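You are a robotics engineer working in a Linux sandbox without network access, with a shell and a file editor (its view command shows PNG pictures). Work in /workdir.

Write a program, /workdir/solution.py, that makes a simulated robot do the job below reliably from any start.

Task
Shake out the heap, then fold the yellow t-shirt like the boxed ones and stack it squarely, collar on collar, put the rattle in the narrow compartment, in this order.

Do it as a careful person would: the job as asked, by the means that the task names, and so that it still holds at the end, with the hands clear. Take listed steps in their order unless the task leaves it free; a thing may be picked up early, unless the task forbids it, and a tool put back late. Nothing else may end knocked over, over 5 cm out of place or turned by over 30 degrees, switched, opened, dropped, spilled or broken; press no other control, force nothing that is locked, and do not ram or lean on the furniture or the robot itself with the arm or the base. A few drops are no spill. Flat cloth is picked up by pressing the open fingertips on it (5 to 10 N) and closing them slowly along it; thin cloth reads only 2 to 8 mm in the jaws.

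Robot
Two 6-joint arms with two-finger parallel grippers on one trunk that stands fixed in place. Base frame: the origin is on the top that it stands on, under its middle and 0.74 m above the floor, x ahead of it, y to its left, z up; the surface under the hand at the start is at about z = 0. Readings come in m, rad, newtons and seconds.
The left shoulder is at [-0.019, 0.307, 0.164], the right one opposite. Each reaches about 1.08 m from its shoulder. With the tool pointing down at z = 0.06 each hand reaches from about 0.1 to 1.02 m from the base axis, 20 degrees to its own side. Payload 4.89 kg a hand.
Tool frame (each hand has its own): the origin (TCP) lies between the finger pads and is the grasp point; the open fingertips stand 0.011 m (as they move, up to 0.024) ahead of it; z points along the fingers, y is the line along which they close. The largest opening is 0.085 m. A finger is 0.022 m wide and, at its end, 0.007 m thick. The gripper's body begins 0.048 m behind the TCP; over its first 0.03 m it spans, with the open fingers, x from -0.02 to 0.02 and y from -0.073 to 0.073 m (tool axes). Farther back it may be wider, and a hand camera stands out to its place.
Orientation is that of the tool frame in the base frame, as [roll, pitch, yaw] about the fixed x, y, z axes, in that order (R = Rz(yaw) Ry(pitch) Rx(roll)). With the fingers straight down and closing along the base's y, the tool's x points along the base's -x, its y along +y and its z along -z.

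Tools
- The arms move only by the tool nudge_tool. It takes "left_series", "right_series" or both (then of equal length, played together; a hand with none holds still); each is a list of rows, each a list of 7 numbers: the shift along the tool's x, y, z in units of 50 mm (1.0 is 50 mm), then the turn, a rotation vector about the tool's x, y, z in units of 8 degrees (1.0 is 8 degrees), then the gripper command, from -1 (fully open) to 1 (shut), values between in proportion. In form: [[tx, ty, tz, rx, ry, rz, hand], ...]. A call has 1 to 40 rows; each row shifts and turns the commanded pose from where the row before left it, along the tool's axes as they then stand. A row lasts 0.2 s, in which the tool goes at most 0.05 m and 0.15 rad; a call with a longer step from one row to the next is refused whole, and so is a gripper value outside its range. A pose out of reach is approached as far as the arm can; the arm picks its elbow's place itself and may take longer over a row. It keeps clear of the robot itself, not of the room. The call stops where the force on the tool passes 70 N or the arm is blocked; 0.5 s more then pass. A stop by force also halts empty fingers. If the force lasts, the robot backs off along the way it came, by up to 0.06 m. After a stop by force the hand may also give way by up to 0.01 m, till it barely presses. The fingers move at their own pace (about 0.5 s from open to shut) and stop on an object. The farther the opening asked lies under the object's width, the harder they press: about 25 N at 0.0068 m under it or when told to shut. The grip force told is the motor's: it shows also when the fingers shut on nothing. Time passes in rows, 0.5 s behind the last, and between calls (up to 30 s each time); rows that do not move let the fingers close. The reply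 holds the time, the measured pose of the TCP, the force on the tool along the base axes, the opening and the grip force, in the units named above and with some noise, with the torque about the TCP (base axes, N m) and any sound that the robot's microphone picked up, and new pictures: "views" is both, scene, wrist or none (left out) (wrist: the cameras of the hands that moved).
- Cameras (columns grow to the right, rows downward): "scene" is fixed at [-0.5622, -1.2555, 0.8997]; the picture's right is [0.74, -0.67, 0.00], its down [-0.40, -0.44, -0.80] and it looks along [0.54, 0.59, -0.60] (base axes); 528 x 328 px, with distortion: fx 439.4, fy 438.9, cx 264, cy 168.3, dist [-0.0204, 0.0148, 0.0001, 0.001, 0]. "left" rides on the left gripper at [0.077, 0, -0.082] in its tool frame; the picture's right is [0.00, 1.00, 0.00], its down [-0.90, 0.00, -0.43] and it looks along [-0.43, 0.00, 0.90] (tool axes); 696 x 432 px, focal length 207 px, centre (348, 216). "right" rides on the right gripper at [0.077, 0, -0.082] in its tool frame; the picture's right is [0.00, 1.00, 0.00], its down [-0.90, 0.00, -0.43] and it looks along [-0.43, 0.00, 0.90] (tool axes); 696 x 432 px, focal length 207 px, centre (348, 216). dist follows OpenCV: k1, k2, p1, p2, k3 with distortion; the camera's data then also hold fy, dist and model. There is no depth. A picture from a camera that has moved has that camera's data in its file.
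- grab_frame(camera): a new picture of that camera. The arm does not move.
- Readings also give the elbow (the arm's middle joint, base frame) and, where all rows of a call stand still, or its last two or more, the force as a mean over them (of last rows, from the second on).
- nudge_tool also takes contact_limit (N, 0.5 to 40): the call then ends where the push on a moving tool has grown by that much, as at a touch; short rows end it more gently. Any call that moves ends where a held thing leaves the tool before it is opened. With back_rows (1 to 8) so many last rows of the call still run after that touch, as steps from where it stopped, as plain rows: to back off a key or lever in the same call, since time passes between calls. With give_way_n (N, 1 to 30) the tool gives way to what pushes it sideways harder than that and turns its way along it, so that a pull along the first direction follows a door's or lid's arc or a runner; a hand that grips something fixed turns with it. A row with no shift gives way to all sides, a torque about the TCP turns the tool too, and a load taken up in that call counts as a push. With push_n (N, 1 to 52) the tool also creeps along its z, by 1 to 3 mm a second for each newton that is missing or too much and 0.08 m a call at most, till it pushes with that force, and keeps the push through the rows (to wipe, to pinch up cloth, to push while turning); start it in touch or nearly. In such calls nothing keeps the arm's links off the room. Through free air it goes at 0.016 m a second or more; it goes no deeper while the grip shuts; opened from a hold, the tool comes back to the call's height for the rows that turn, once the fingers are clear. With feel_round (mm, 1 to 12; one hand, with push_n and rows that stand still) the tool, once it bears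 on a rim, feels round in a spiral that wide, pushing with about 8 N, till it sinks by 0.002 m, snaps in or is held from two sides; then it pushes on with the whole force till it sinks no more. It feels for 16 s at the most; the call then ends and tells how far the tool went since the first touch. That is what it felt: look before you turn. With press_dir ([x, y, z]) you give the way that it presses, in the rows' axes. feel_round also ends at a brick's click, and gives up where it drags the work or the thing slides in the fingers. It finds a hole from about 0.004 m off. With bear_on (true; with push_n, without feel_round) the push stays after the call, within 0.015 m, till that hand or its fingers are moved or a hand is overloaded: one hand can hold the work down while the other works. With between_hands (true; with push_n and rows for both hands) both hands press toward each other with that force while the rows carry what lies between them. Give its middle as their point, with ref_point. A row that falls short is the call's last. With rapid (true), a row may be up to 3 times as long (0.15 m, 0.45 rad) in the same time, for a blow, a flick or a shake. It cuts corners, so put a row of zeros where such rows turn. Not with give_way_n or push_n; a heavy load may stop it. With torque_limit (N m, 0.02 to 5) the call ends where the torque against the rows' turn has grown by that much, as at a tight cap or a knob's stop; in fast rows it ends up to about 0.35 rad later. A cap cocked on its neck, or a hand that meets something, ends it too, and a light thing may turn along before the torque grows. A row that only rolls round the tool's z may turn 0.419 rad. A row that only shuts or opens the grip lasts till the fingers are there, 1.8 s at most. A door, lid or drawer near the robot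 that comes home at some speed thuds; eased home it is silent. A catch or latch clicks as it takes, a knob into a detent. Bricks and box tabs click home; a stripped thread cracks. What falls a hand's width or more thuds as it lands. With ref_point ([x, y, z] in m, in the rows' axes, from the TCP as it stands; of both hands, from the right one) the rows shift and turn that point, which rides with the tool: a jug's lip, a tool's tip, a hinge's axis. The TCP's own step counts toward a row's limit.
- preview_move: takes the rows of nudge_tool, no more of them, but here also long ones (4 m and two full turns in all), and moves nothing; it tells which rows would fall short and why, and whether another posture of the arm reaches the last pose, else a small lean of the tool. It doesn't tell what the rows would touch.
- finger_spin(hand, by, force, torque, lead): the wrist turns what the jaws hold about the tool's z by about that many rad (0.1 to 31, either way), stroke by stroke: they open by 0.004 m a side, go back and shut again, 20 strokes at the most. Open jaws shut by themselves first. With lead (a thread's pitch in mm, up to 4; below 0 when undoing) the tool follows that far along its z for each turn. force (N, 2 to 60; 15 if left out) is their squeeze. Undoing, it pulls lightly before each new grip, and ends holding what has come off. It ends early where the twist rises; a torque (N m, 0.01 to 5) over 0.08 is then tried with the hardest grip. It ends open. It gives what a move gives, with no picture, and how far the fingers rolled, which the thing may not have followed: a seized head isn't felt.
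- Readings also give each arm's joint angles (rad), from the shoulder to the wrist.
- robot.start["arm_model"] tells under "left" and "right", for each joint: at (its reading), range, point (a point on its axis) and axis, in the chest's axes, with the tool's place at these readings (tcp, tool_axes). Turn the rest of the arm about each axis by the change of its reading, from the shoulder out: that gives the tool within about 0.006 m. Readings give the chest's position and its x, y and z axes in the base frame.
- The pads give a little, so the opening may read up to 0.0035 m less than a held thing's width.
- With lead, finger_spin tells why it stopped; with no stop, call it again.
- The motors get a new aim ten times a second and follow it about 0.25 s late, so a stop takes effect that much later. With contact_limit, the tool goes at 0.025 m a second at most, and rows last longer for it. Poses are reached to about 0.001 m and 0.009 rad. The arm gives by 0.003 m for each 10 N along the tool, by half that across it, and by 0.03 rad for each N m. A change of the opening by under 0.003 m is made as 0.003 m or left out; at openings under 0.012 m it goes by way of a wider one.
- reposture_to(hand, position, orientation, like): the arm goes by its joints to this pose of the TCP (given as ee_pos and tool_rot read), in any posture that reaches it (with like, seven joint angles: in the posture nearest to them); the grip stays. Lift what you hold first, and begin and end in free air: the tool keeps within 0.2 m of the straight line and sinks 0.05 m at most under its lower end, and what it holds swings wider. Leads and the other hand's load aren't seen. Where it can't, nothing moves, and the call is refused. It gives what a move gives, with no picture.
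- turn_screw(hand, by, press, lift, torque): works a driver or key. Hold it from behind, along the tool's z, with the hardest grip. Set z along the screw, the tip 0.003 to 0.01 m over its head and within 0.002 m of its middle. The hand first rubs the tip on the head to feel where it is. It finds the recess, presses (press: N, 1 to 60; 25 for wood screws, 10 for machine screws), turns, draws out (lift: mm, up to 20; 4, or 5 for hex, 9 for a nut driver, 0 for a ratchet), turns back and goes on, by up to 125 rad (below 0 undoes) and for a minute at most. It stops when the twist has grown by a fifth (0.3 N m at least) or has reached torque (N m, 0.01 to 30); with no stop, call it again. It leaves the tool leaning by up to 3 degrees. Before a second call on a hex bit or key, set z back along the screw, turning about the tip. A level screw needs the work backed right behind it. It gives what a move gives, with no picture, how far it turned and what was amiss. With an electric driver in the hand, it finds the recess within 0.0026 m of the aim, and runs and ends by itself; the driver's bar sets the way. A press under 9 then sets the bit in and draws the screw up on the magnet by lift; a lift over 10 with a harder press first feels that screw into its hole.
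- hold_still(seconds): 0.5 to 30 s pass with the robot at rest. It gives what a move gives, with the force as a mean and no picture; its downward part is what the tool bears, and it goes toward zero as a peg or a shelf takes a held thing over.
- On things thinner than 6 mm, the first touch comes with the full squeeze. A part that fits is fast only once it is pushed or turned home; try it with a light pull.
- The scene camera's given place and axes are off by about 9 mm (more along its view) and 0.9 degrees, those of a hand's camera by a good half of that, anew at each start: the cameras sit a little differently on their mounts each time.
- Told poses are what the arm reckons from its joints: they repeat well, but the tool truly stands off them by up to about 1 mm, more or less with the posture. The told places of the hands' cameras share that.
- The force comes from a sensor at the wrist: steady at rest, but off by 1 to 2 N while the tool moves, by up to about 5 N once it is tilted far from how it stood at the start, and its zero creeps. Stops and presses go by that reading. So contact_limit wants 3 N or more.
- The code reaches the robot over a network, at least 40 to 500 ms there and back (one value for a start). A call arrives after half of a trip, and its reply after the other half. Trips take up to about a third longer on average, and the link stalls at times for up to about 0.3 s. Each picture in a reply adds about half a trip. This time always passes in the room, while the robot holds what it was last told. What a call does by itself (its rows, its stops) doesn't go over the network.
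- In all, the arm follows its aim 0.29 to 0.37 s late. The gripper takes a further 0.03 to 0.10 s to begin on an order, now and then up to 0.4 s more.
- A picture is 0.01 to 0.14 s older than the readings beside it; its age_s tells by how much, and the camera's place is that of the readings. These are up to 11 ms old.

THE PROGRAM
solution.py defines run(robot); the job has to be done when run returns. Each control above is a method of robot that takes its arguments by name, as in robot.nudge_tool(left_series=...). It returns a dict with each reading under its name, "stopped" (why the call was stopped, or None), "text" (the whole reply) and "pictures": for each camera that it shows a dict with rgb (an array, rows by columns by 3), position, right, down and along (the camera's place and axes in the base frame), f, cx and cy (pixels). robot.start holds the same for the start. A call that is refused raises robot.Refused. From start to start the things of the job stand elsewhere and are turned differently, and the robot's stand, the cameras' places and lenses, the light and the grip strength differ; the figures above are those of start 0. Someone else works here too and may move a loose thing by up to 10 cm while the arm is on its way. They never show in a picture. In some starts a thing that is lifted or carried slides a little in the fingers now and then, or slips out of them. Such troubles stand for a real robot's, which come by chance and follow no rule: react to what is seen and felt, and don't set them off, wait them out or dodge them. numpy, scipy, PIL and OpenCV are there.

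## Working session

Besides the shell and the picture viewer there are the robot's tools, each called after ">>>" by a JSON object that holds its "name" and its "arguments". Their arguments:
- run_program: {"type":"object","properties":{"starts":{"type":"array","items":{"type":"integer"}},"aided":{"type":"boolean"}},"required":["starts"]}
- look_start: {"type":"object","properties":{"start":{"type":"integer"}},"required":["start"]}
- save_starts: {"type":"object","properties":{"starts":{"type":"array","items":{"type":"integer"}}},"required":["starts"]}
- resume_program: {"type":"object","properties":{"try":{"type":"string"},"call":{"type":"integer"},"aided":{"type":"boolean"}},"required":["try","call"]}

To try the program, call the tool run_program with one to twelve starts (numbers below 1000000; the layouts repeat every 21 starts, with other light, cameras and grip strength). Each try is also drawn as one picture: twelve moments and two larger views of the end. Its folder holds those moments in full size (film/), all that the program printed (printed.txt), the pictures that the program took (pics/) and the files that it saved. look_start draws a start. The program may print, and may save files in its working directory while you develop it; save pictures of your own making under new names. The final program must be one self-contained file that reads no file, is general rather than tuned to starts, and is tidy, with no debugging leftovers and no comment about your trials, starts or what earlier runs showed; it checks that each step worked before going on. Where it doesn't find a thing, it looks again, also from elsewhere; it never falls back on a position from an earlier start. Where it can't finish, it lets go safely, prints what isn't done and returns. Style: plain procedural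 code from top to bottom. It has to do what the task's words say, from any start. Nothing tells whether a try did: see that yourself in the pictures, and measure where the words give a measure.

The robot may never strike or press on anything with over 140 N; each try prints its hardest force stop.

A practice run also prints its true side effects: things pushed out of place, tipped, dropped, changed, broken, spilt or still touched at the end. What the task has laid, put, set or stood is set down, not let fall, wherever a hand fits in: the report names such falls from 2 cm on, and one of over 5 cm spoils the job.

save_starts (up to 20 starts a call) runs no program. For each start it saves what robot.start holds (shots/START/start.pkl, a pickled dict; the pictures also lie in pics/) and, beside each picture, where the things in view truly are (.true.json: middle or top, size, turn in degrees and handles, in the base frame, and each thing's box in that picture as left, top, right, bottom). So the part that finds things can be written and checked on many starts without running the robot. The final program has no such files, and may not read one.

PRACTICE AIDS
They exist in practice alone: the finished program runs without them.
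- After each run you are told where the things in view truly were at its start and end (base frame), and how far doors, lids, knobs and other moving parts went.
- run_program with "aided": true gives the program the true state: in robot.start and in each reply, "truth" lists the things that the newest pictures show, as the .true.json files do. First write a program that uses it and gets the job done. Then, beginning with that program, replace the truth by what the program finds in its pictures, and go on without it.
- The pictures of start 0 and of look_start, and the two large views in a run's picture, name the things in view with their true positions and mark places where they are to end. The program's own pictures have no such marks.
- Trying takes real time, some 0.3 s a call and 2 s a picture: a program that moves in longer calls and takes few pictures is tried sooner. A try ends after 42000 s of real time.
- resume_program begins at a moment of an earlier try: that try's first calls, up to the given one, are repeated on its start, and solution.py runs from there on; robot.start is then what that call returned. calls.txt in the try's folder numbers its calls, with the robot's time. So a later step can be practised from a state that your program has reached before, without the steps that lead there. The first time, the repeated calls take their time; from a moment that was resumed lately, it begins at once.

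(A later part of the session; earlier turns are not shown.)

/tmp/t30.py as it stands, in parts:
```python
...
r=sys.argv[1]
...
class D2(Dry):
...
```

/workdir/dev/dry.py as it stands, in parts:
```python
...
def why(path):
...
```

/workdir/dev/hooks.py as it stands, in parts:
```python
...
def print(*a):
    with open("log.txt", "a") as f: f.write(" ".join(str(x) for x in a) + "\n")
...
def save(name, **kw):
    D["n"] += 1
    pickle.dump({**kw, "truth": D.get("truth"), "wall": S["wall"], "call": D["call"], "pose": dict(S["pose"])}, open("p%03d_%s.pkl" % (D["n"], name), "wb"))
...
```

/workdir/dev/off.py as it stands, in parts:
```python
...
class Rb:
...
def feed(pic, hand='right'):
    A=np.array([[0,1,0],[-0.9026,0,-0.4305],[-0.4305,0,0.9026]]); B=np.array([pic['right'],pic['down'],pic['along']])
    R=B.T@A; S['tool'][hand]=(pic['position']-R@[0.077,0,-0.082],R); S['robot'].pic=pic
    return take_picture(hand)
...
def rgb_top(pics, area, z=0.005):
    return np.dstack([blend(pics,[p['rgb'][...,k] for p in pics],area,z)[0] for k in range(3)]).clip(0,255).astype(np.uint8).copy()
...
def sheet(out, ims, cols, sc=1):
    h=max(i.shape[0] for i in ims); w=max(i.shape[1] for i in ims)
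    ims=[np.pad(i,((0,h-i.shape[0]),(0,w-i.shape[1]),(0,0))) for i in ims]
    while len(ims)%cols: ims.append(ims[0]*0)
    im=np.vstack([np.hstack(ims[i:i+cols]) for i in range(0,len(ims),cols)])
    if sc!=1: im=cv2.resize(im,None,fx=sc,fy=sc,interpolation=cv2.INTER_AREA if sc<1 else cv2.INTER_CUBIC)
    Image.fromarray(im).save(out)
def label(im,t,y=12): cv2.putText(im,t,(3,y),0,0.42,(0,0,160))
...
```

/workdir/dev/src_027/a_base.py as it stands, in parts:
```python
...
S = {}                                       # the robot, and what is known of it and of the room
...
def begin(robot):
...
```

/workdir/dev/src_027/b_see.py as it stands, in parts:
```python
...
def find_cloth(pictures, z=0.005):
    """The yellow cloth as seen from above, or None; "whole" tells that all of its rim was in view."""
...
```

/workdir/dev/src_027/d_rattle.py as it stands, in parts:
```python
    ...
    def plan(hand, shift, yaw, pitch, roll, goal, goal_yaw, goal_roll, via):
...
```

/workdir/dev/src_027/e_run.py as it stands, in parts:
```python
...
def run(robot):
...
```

View /workdir/runs/027_start543/film.png

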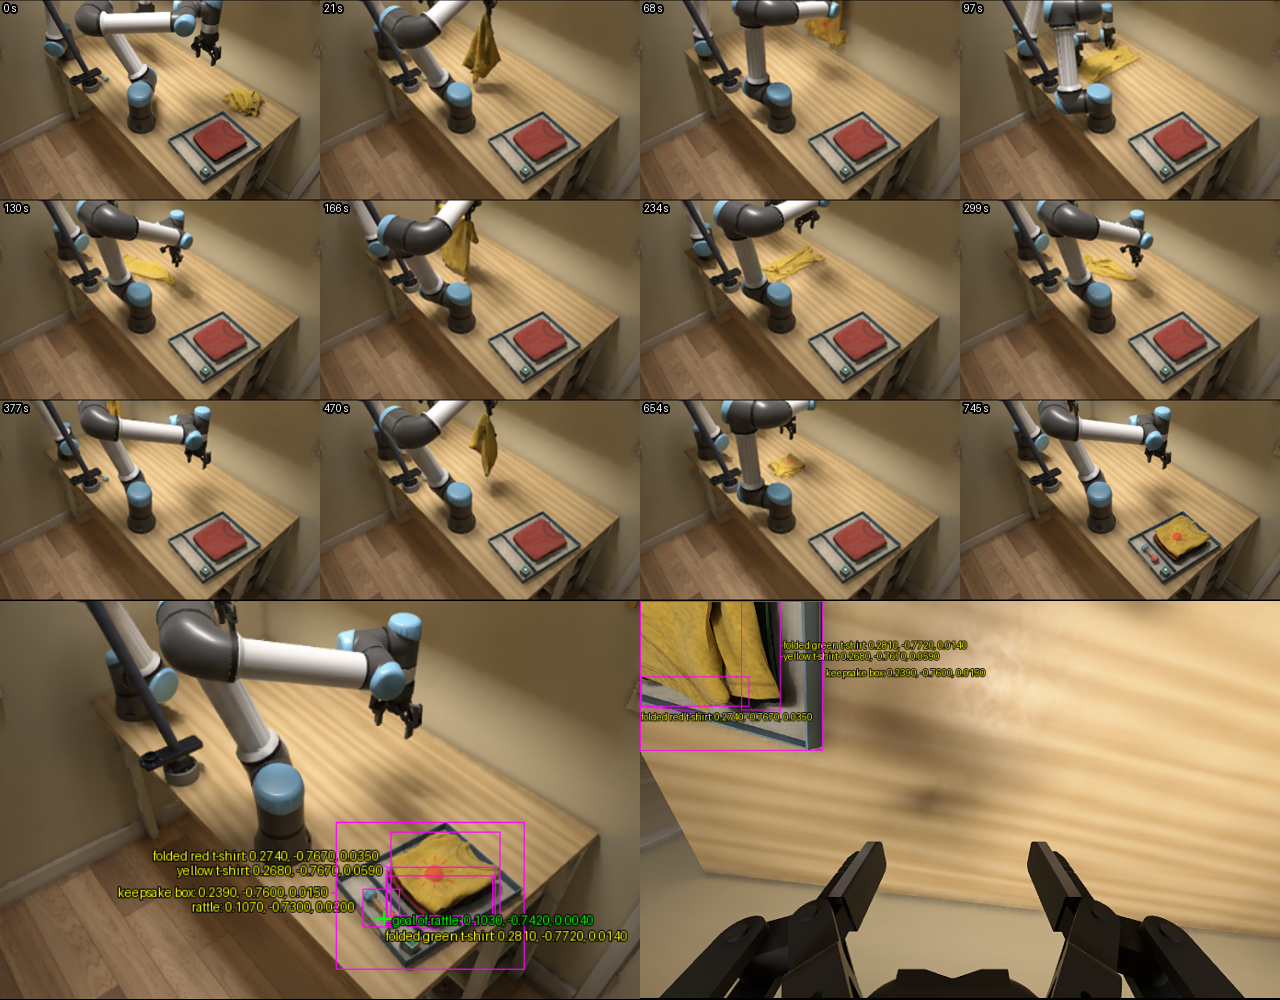

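View /workdir/runs/027_start542/film.png

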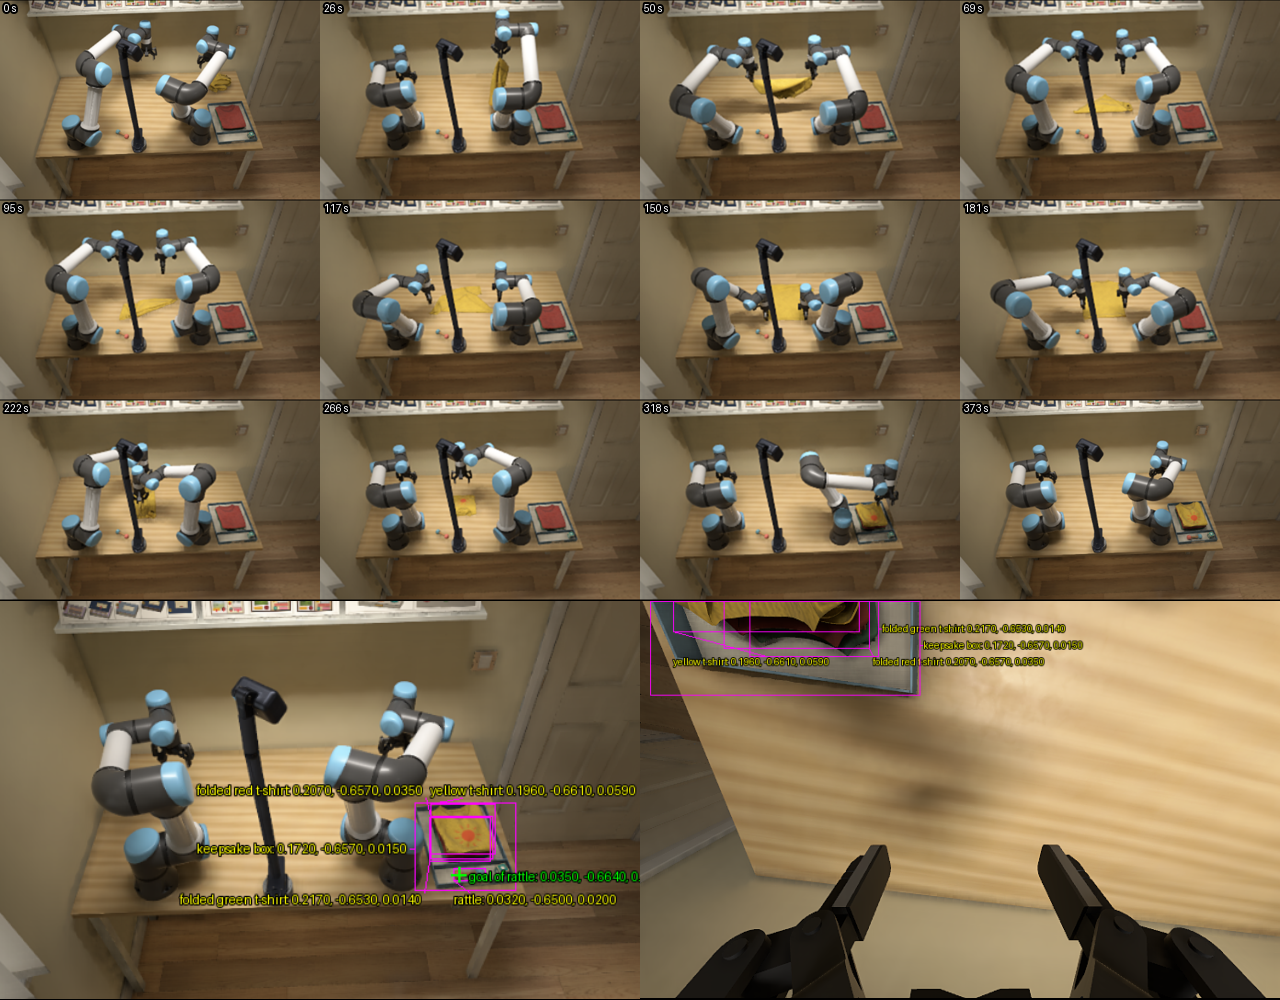

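```bash
cd /workdir; cat > /tmp/t35.py <<'E'
src=open('/tmp/t30.py').read().split("run(D2(")[0]
exec(src)
def in_reach(path):
    print('      preview', why(path)[:170]); return True
_press=press; N=[0]
def press(plan):
    N[0]+=1; print('   press',N[0],'room %.3f'%plan['room'],{h:v[:7] for h,v in plan['spots'].items()},plan.get('lay'))
    _press(plan); print('      angles',{h:S['angles'][h] for h in plan['spots']})
    if N[0]==int(sys.argv[2]): sys.exit()
run(D2(int(r.split('start')[1])))
E
for s in 540 542; do timeout 280 python3 /tmp/t35.py 027_start$s 6 2>&1 | grep -v '\->' | tail -16 | cut -c1-260; echo; done; grep -h -B3 -A1 "passed its limit" runs/02[03]_*/log.txt | cut -c1-260
```

```text
      preview 0.019 room left ball 6 [-0.083  0.481  0.559  0.08 ] at [   0.301    0.155    0.235 -106.8      0.       0.       0.045]
   press 4 room 0.019 {'left': array([  0.285,   0.124,  -0.003, -94.571,  -0.   ,   0.   ,   0.045]), 'right': array([  0.415,  -0.268,  -0.003, 118.591,  -0.   ,   0.   ,   0.045])} (-1, 0, -0.02)
      angles {'left': array([ 0.553,  0.064,  0.   ,  2.483,  2.548,  1.571, -1.098]), 'right': array([ 0.049,  0.096,  0.   ,  2.447,  2.543,  1.571, -2.021])}
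   pic 058_left.png
   pic 059_right.png
shake_by_shoulders
      preview 0.023 room left ball 6 [-0.03   0.477  0.575  0.08 ] at [  0.179   0.097   0.4   -89.306 -22.      0.      0.035]
   press 5 room 0.027 {'left': array([  0.382,   0.166,  -0.003, -49.996,  -0.   ,   0.   ,   0.035]), 'right': array([  0.553,  -0.043,  -0.003, 130.004,  -0.   ,   0.   ,   0.035])} (np.float64(1.0), -22, 0.045)
      angles {'left': array([ 0.335,  0.147,  0.   ,  2.383,  2.531,  1.571, -0.537]), 'right': array([ 0.435,  0.538,  0.   ,  1.779,  2.316,  1.571, -1.834])}
   pic 068_left.png
   pic 069_right.png
shake_by_hem
      preview 0.004 room right ball 15 [ 0.479 -0.177  0.622  0.055] at [ 0.699 -0.177  0.45  90.238 52.     0.     0.035]
      preview 0.016 room left ball 6 [-0.04   0.484  0.572  0.08 ] at [  0.282   0.094   0.27  -90.881   0.      0.      0.035]
   press 6 room 0.016 {'left': array([  0.254,   0.089,  -0.003, -92.   ,   0.   ,   0.   ,   0.035]), 'right': array([ 0.244, -0.181, -0.003, 88.   ,  0.   ,  0.   ,  0.035])} (np.float64(-1.0), 65, 0.045)
      angles {'left': array([ 0.683,  0.09 ,  0.   ,  2.453,  2.544,  1.571, -0.923]), 'right': array([ 0.455, -0.126,  0.   ,  2.663,  2.536,  1.571, -1.081])}

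      preview 0.012 room left ball 6 [-0.095  0.488  0.554  0.08 ] at [  0.28    0.164   0.192 -56.064   0.      0.      0.045]
   press 4 room 0.014 {'left': array([  0.252,   0.133,  -0.003, -45.127,  -0.   ,   0.   ,   0.045]), 'right': array([  0.419,  -0.281,  -0.003, 108.851,  -0.   ,   0.   ,   0.045])} (-1, 0, -0.02)
      angles {'left': array([ 0.583,  0.001,  0.   ,  2.552,  2.552,  1.571, -0.205]), 'right': array([ 0.013,  0.094,  0.   ,  2.451,  2.544,  1.571, -1.887])}
   pic 057_left.png
   pic 058_right.png
shake_by_shoulders
      preview 0.023 room left ball 6 [-0.03   0.477  0.576  0.08 ] at [  0.18    0.097   0.4   -89.14  -22.      0.      0.035]
   press 5 room 0.027 {'left': array([  0.396,   0.168,  -0.003, -53.162,  -0.   ,   0.   ,   0.035]), 'right': array([  0.554,  -0.051,  -0.003, 126.838,  -0.   ,   0.   ,   0.035])} (np.float64(1.0), -22, 0.045)
      angles {'left': array([ 0.32 ,  0.168,  0.   ,  2.358,  2.526,  1.571, -0.608]), 'right': array([ 0.422,  0.531,  0.   ,  1.791,  2.322,  1.571, -1.791])}
   pic 068_left.png
   pic 069_right.png
shake_by_hem
      preview 0.004 room right ball 15 [ 0.48  -0.182  0.622  0.055] at [ 0.7   -0.182  0.45  90.718 52.     0.     0.035]
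      preview 0.012 room left ball 6 [-0.045  0.488  0.57   0.08 ] at [  0.278   0.097   0.27  -89.641   0.      0.      0.035]
   press 6 room 0.012 {'left': array([  0.245,   0.091,  -0.003, -90.   ,   0.   ,   0.   ,   0.035]), 'right': array([ 0.242, -0.189, -0.003, 90.   ,  0.   ,  0.   ,  0.035])} (np.float64(-1.0), 65, 0.045)
      angles {'left': array([ 0.695,  0.077,  0.   ,  2.47 ,  2.547,  1.571, -0.876]), 'right': array([ 0.429, -0.151,  0.   ,  2.682,  2.531,  1.571, -1.141])}

STAGE t=63 > shake_by_shoulders
  plan room 0.009 cpu 0.5 {'left': array([   0.555,   -0.044,   -0.003, -129.404,    0.   ,    0.   ,    0.035]), 'right': array([ 0.381, -0.251, -0.003, 50.596,  0.   ,  0.   ,  0.035])} 40 -1.0
 25 move 35 rows t=73.6 dt=10.9 real 70 l [ 0.557 -0.045  0.025] w=0.0357 F=[-1.3, 1.0, 6.3] r [ 0.381 -0.249  0.026] w=0.0354 F=[-2.0, -0.1, 7.1] 
 26 move 17 rows t=75.3 dt=1.7 real 131 l [ 0.557 -0.045  0.027] w=0.0031 F=[-0.3, 0.3, 1.9] r [ 0.382 -0.249  0.027] w=0.0048 F=[-0.3, 0.5, 3.7] stopped in row 5 (right hand): the force on the tool passed its limit at 86 N (the readings are from after the
STAGE t=75 < shake_by_shoulders Trouble a move ended early: stopped in row 5 (right hand): the force on the tool passed its limit at 86 N (the readings are from after the stop); the commanded pose is now the measured one
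Trying again: a move ended early: stopped in row 5 (right hand): the force on the tool passed its limit at 86 N (the readings are from after the stop); the commanded pose is now the measured one
STAGE t=75 > set_down
--
STAGE t=126 > shake_by_hem
  plan room 0.014 cpu 0.7 {'left': array([  0.237,   0.071,  -0.003, -88.   ,  -0.   ,   0.   ,   0.035]), 'right': array([ 0.247, -0.206, -0.003, 92.   , -0.   ,  0.   ,  0.035])} (np.float64(-1.0), 65, 0.045)
 47 move 12 rows t=132.1 dt=5.7 real 72 l [0.238 0.071 0.025] w=0.0355 F=[1.0, -1.1, 6.7] r [ 0.248 -0.205  0.026] w=0.0348 F=[-0.4, 0.0, 3.3] 
 48 move 16 rows t=133.4 dt=1.3 real 65 l [0.238 0.07  0.026] w=0.0161 F=[-1.0, -0.1, 4.0] r [ 0.249 -0.205  0.027] w=0.0156 F=[1.1, 0.1, 1.6] stopped in row 2 (right hand): the force on the tool passed its limit at 85 N (the readings are from after the
STAGE t=133 < shake_by_hem Trouble a move ended early: stopped in row 2 (right hand): the force on the tool passed its limit at 85 N (the readings are from after the stop); the commanded pose is now the measured one
Trying again: a move ended early: stopped in row 2 (right hand): the force on the tool passed its limit at 85 N (the readings are from after the stop); the commanded pose is now the measured one
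STAGE t=133 > set_down
--
STAGE t=139 > shake_by_hem
  plan room 0.014 cpu 0.7 {'left': array([  0.241,   0.073,  -0.003, -90.   ,  -0.   ,   0.   ,   0.035]), 'right': array([ 0.243, -0.21 , -0.003, 90.   , -0.   ,  0.   ,  0.035])} (np.float64(-1.0), 65, 0.045)
 53 move 12 rows t=144.4 dt=5.0 real 43 l [0.242 0.072 0.025] w=0.0348 F=[-2.7, 0.9, 9.9] r [ 0.244 -0.208  0.026] w=0.0343 F=[0.6, 0.3, 5.1] 
 54 move 16 rows t=145.6 dt=1.2 real 51 l [0.242 0.072 0.027] w=0.0060 F=[-0.5, -0.5, 2.5] r [ 0.244 -0.208  0.027] w=0.0060 F=[1.2, 1.1, 4.2] stopped in row 3 (right hand): the force on the tool passed its limit at 82 N (the readings are from after the
STAGE t=146 < shake_by_hem Trouble a move ended early: stopped in row 3 (right hand): the force on the tool passed its limit at 82 N (the readings are from after the stop); the commanded pose is now the measured one
Trying again: a move ended early: stopped in row 3 (right hand): the force on the tool passed its limit at 82 N (the readings are from after the stop); the commanded pose is now the measured one
STAGE t=146 > set_down
```

```bash
cd /workdir; cat > /tmp/t36.py <<'E'
# every picture pair of a try that shows a strip or pack which was followed by a fresh start
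exec(open('/workdir/dev/off.py').read())
def load(f):
    pic={k:np.array(v) if isinstance(v,list) else v for k,v in json.load(open(f[:-3]+'json')).items()}; pic['rgb']=np.array(Image.open(f).convert('RGB')); return pic
num=lambda f:int(f.split('/')[-1].split('_')[0])
ims=[]
for st in map(int,sys.argv[1:]):
    r='/workdir/runs/027_start%d'%st; begin(Rb(st)); S['wall']=0.6875 if st%21 in (1,6,7,20) else 0.7405
    fs=sorted(glob.glob(r+'/pics/*_right.png')+glob.glob(r+'/pics/*_left.png'),key=num)[7:]
    i=0; row=[]
    while i<len(fs):
        pair=fs[i:i+2] if 'left' in fs[i][-9:] and i+1<len(fs) and num(fs[i+1])==num(fs[i])+1 else fs[i:i+1]; i+=len(pair)
        pp=[feed(load(f),'left' if 'left' in f[-9:] else 'right') for f in pair]
        box=pp[0]['position'][1]<-0.5; z=0.058 if box else 0.008
        c=find_cloth(pp,z)
        if c is None or (box and c['inside'].mean(0)[1]>-0.5): continue
        m=(c['outline'].min(0)+c['outline'].max(0))/2
        im=cv2.resize(rgb_top(pp,(m[0]-0.25,m[1]-0.25,m[0]+0.25,m[1]+0.25),z),(128,128),interpolation=cv2.INTER_AREA); label(im,'%d/%d'%(st,num(pair[0]))); ims.append(im)
sheet('/workdir/v/seq.png',ims,12)
E
timeout 550 python3 /tmp/t36.py 539 543 537 525
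```

```text
(no output)
```

View /workdir/v/seq.png

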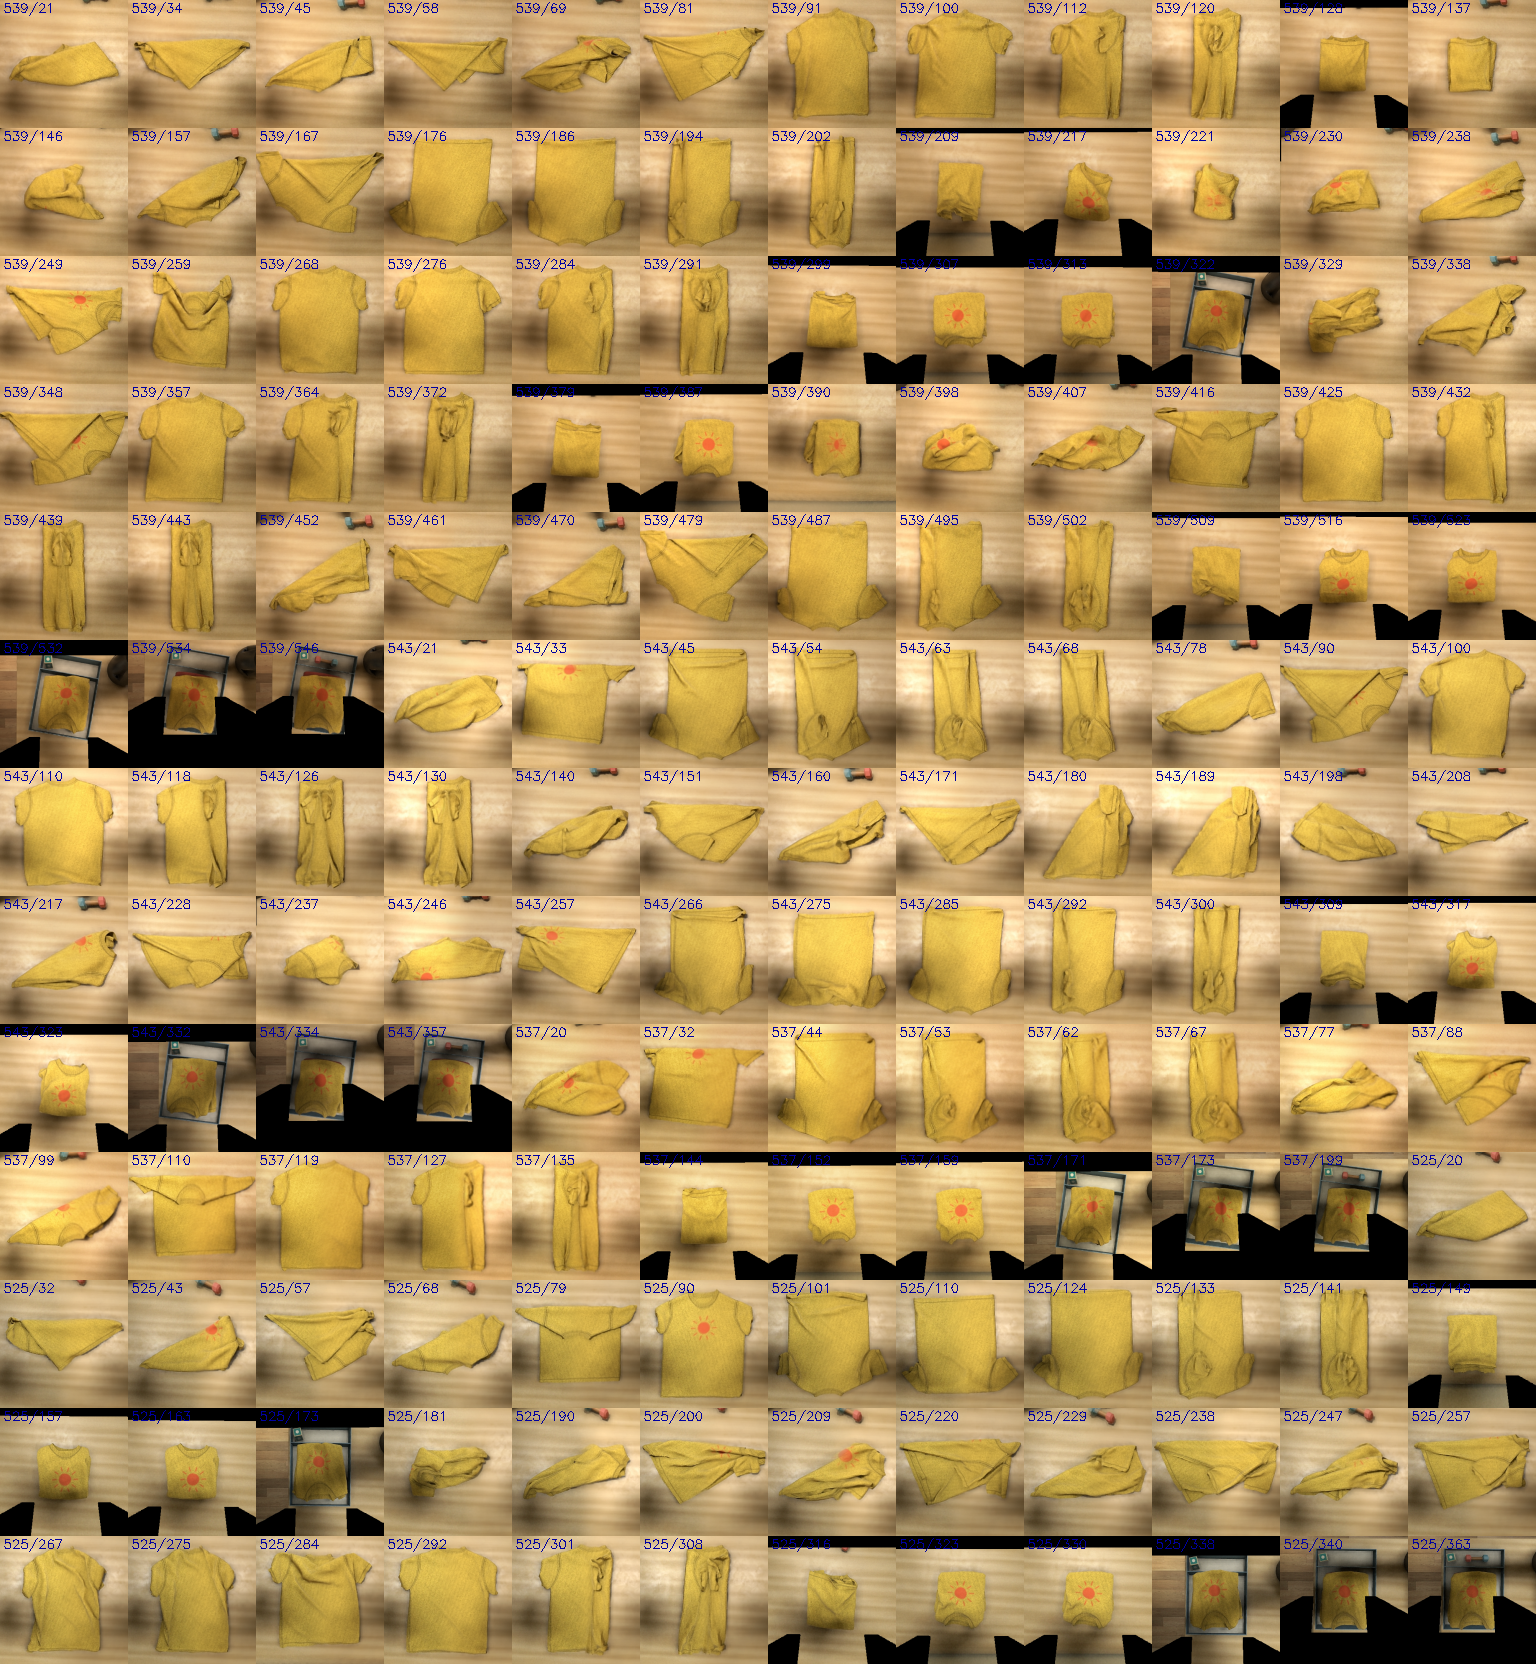

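```bash
cd /workdir; python3 - <<'E'
from PIL import Image, ImageDraw
im=Image.open('v/stacks_027.png'); w,h=im.width//4,im.height//3
out=Image.new('RGB',(3*w*3//2*1,h*3//2))
for k,i in enumerate((4,6,10)):
    t=im.crop((i%4*w,i//4*h,i%4*w+w,i//4*h+h)).resize((w*3//2,h*3//2),Image.BICUBIC)
    d=ImageDraw.Draw(t)
    for j in range(0,32): d.line([(j*15,h*3//2-12),(j*15,h*3//2)],fill=(255,255,255))
    out.paste(t,(k*w*3//2,0))
out.save('v/close.png')
E
cmp solution.py runs/027_start543/solution.py && echo "file is the tested one"; grep -n "open(\|pickle\|truth\|import \|print(" solution.py; grep -n -i "start [0-9]\|trial\|debug\|todo" solution.py; python3 -m py_compile solution.py && echo compiles; for s in 525 526 527 531 534 536 537 539 540 542 543 545; do echo $s $(grep -c "Starting over" runs/027_start$s/printed.txt) $(grep -c "left the tool" runs/027_start$s/printed.txt) $(tail -1 runs/027_start$s/printed.txt); done
```

```text
file is the tested one
6:import re
7:import time
8:from contextlib import suppress
9:from itertools import product
11:import cv2
12:import numpy as np
13:from scipy.ndimage import gaussian_filter1d
14:from scipy.optimize import least_squares
15:from scipy.spatial import cKDTree
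16:from scipy.spatial.transform import Rotation
1101:                print("Trying again:", trouble)
1333:            print("Trying again:", trouble)
1364:            print("Starting over: the shirt does not lie neatly on the pile")
1366:            print("Starting over:", trouble)
1494:            print("Trying again:", trouble)
1526:        print("The hands could not go to rest:", trouble)
1527:    print("Not done: " + "; ".join(undone) if undone else "All done.")
compiles
525 1 0 All done.
526 0 0 All done.
527 1 0 All done.
531 0 0 All done.
534 2 1 All done.
536 0 0 All done.
537 1 0 All done.
539 5 1 All done.
540 0 0 All done.
542 0 0 All done.
543 2 0 All done.
545 0 1 All done.
```

View /workdir/v/close.png

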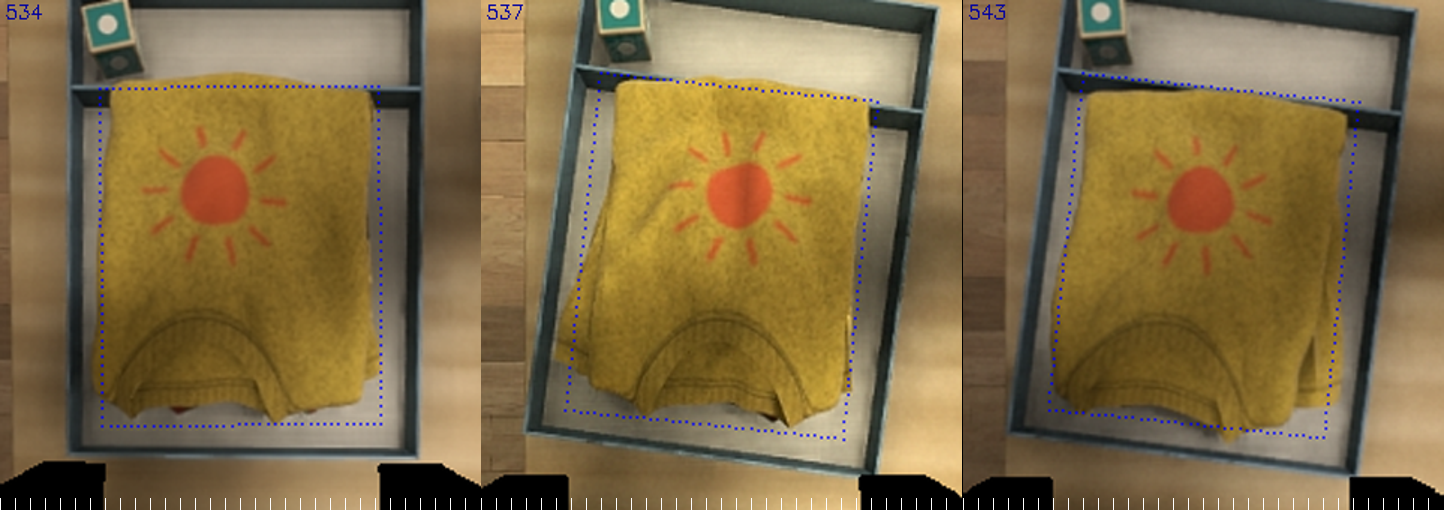

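```bash
cd /workdir && cmp solution.py dev/solution_027.py && echo "identical to the tested build" && python3 -m py_compile solution.py && echo compiles && wc -l solution.py && grep -nE "open\(|pickle|truth|imwrite|np\.load|np\.save" solution.py | head
```

```text
identical to the tested build
compiles
1527 solution.py
```

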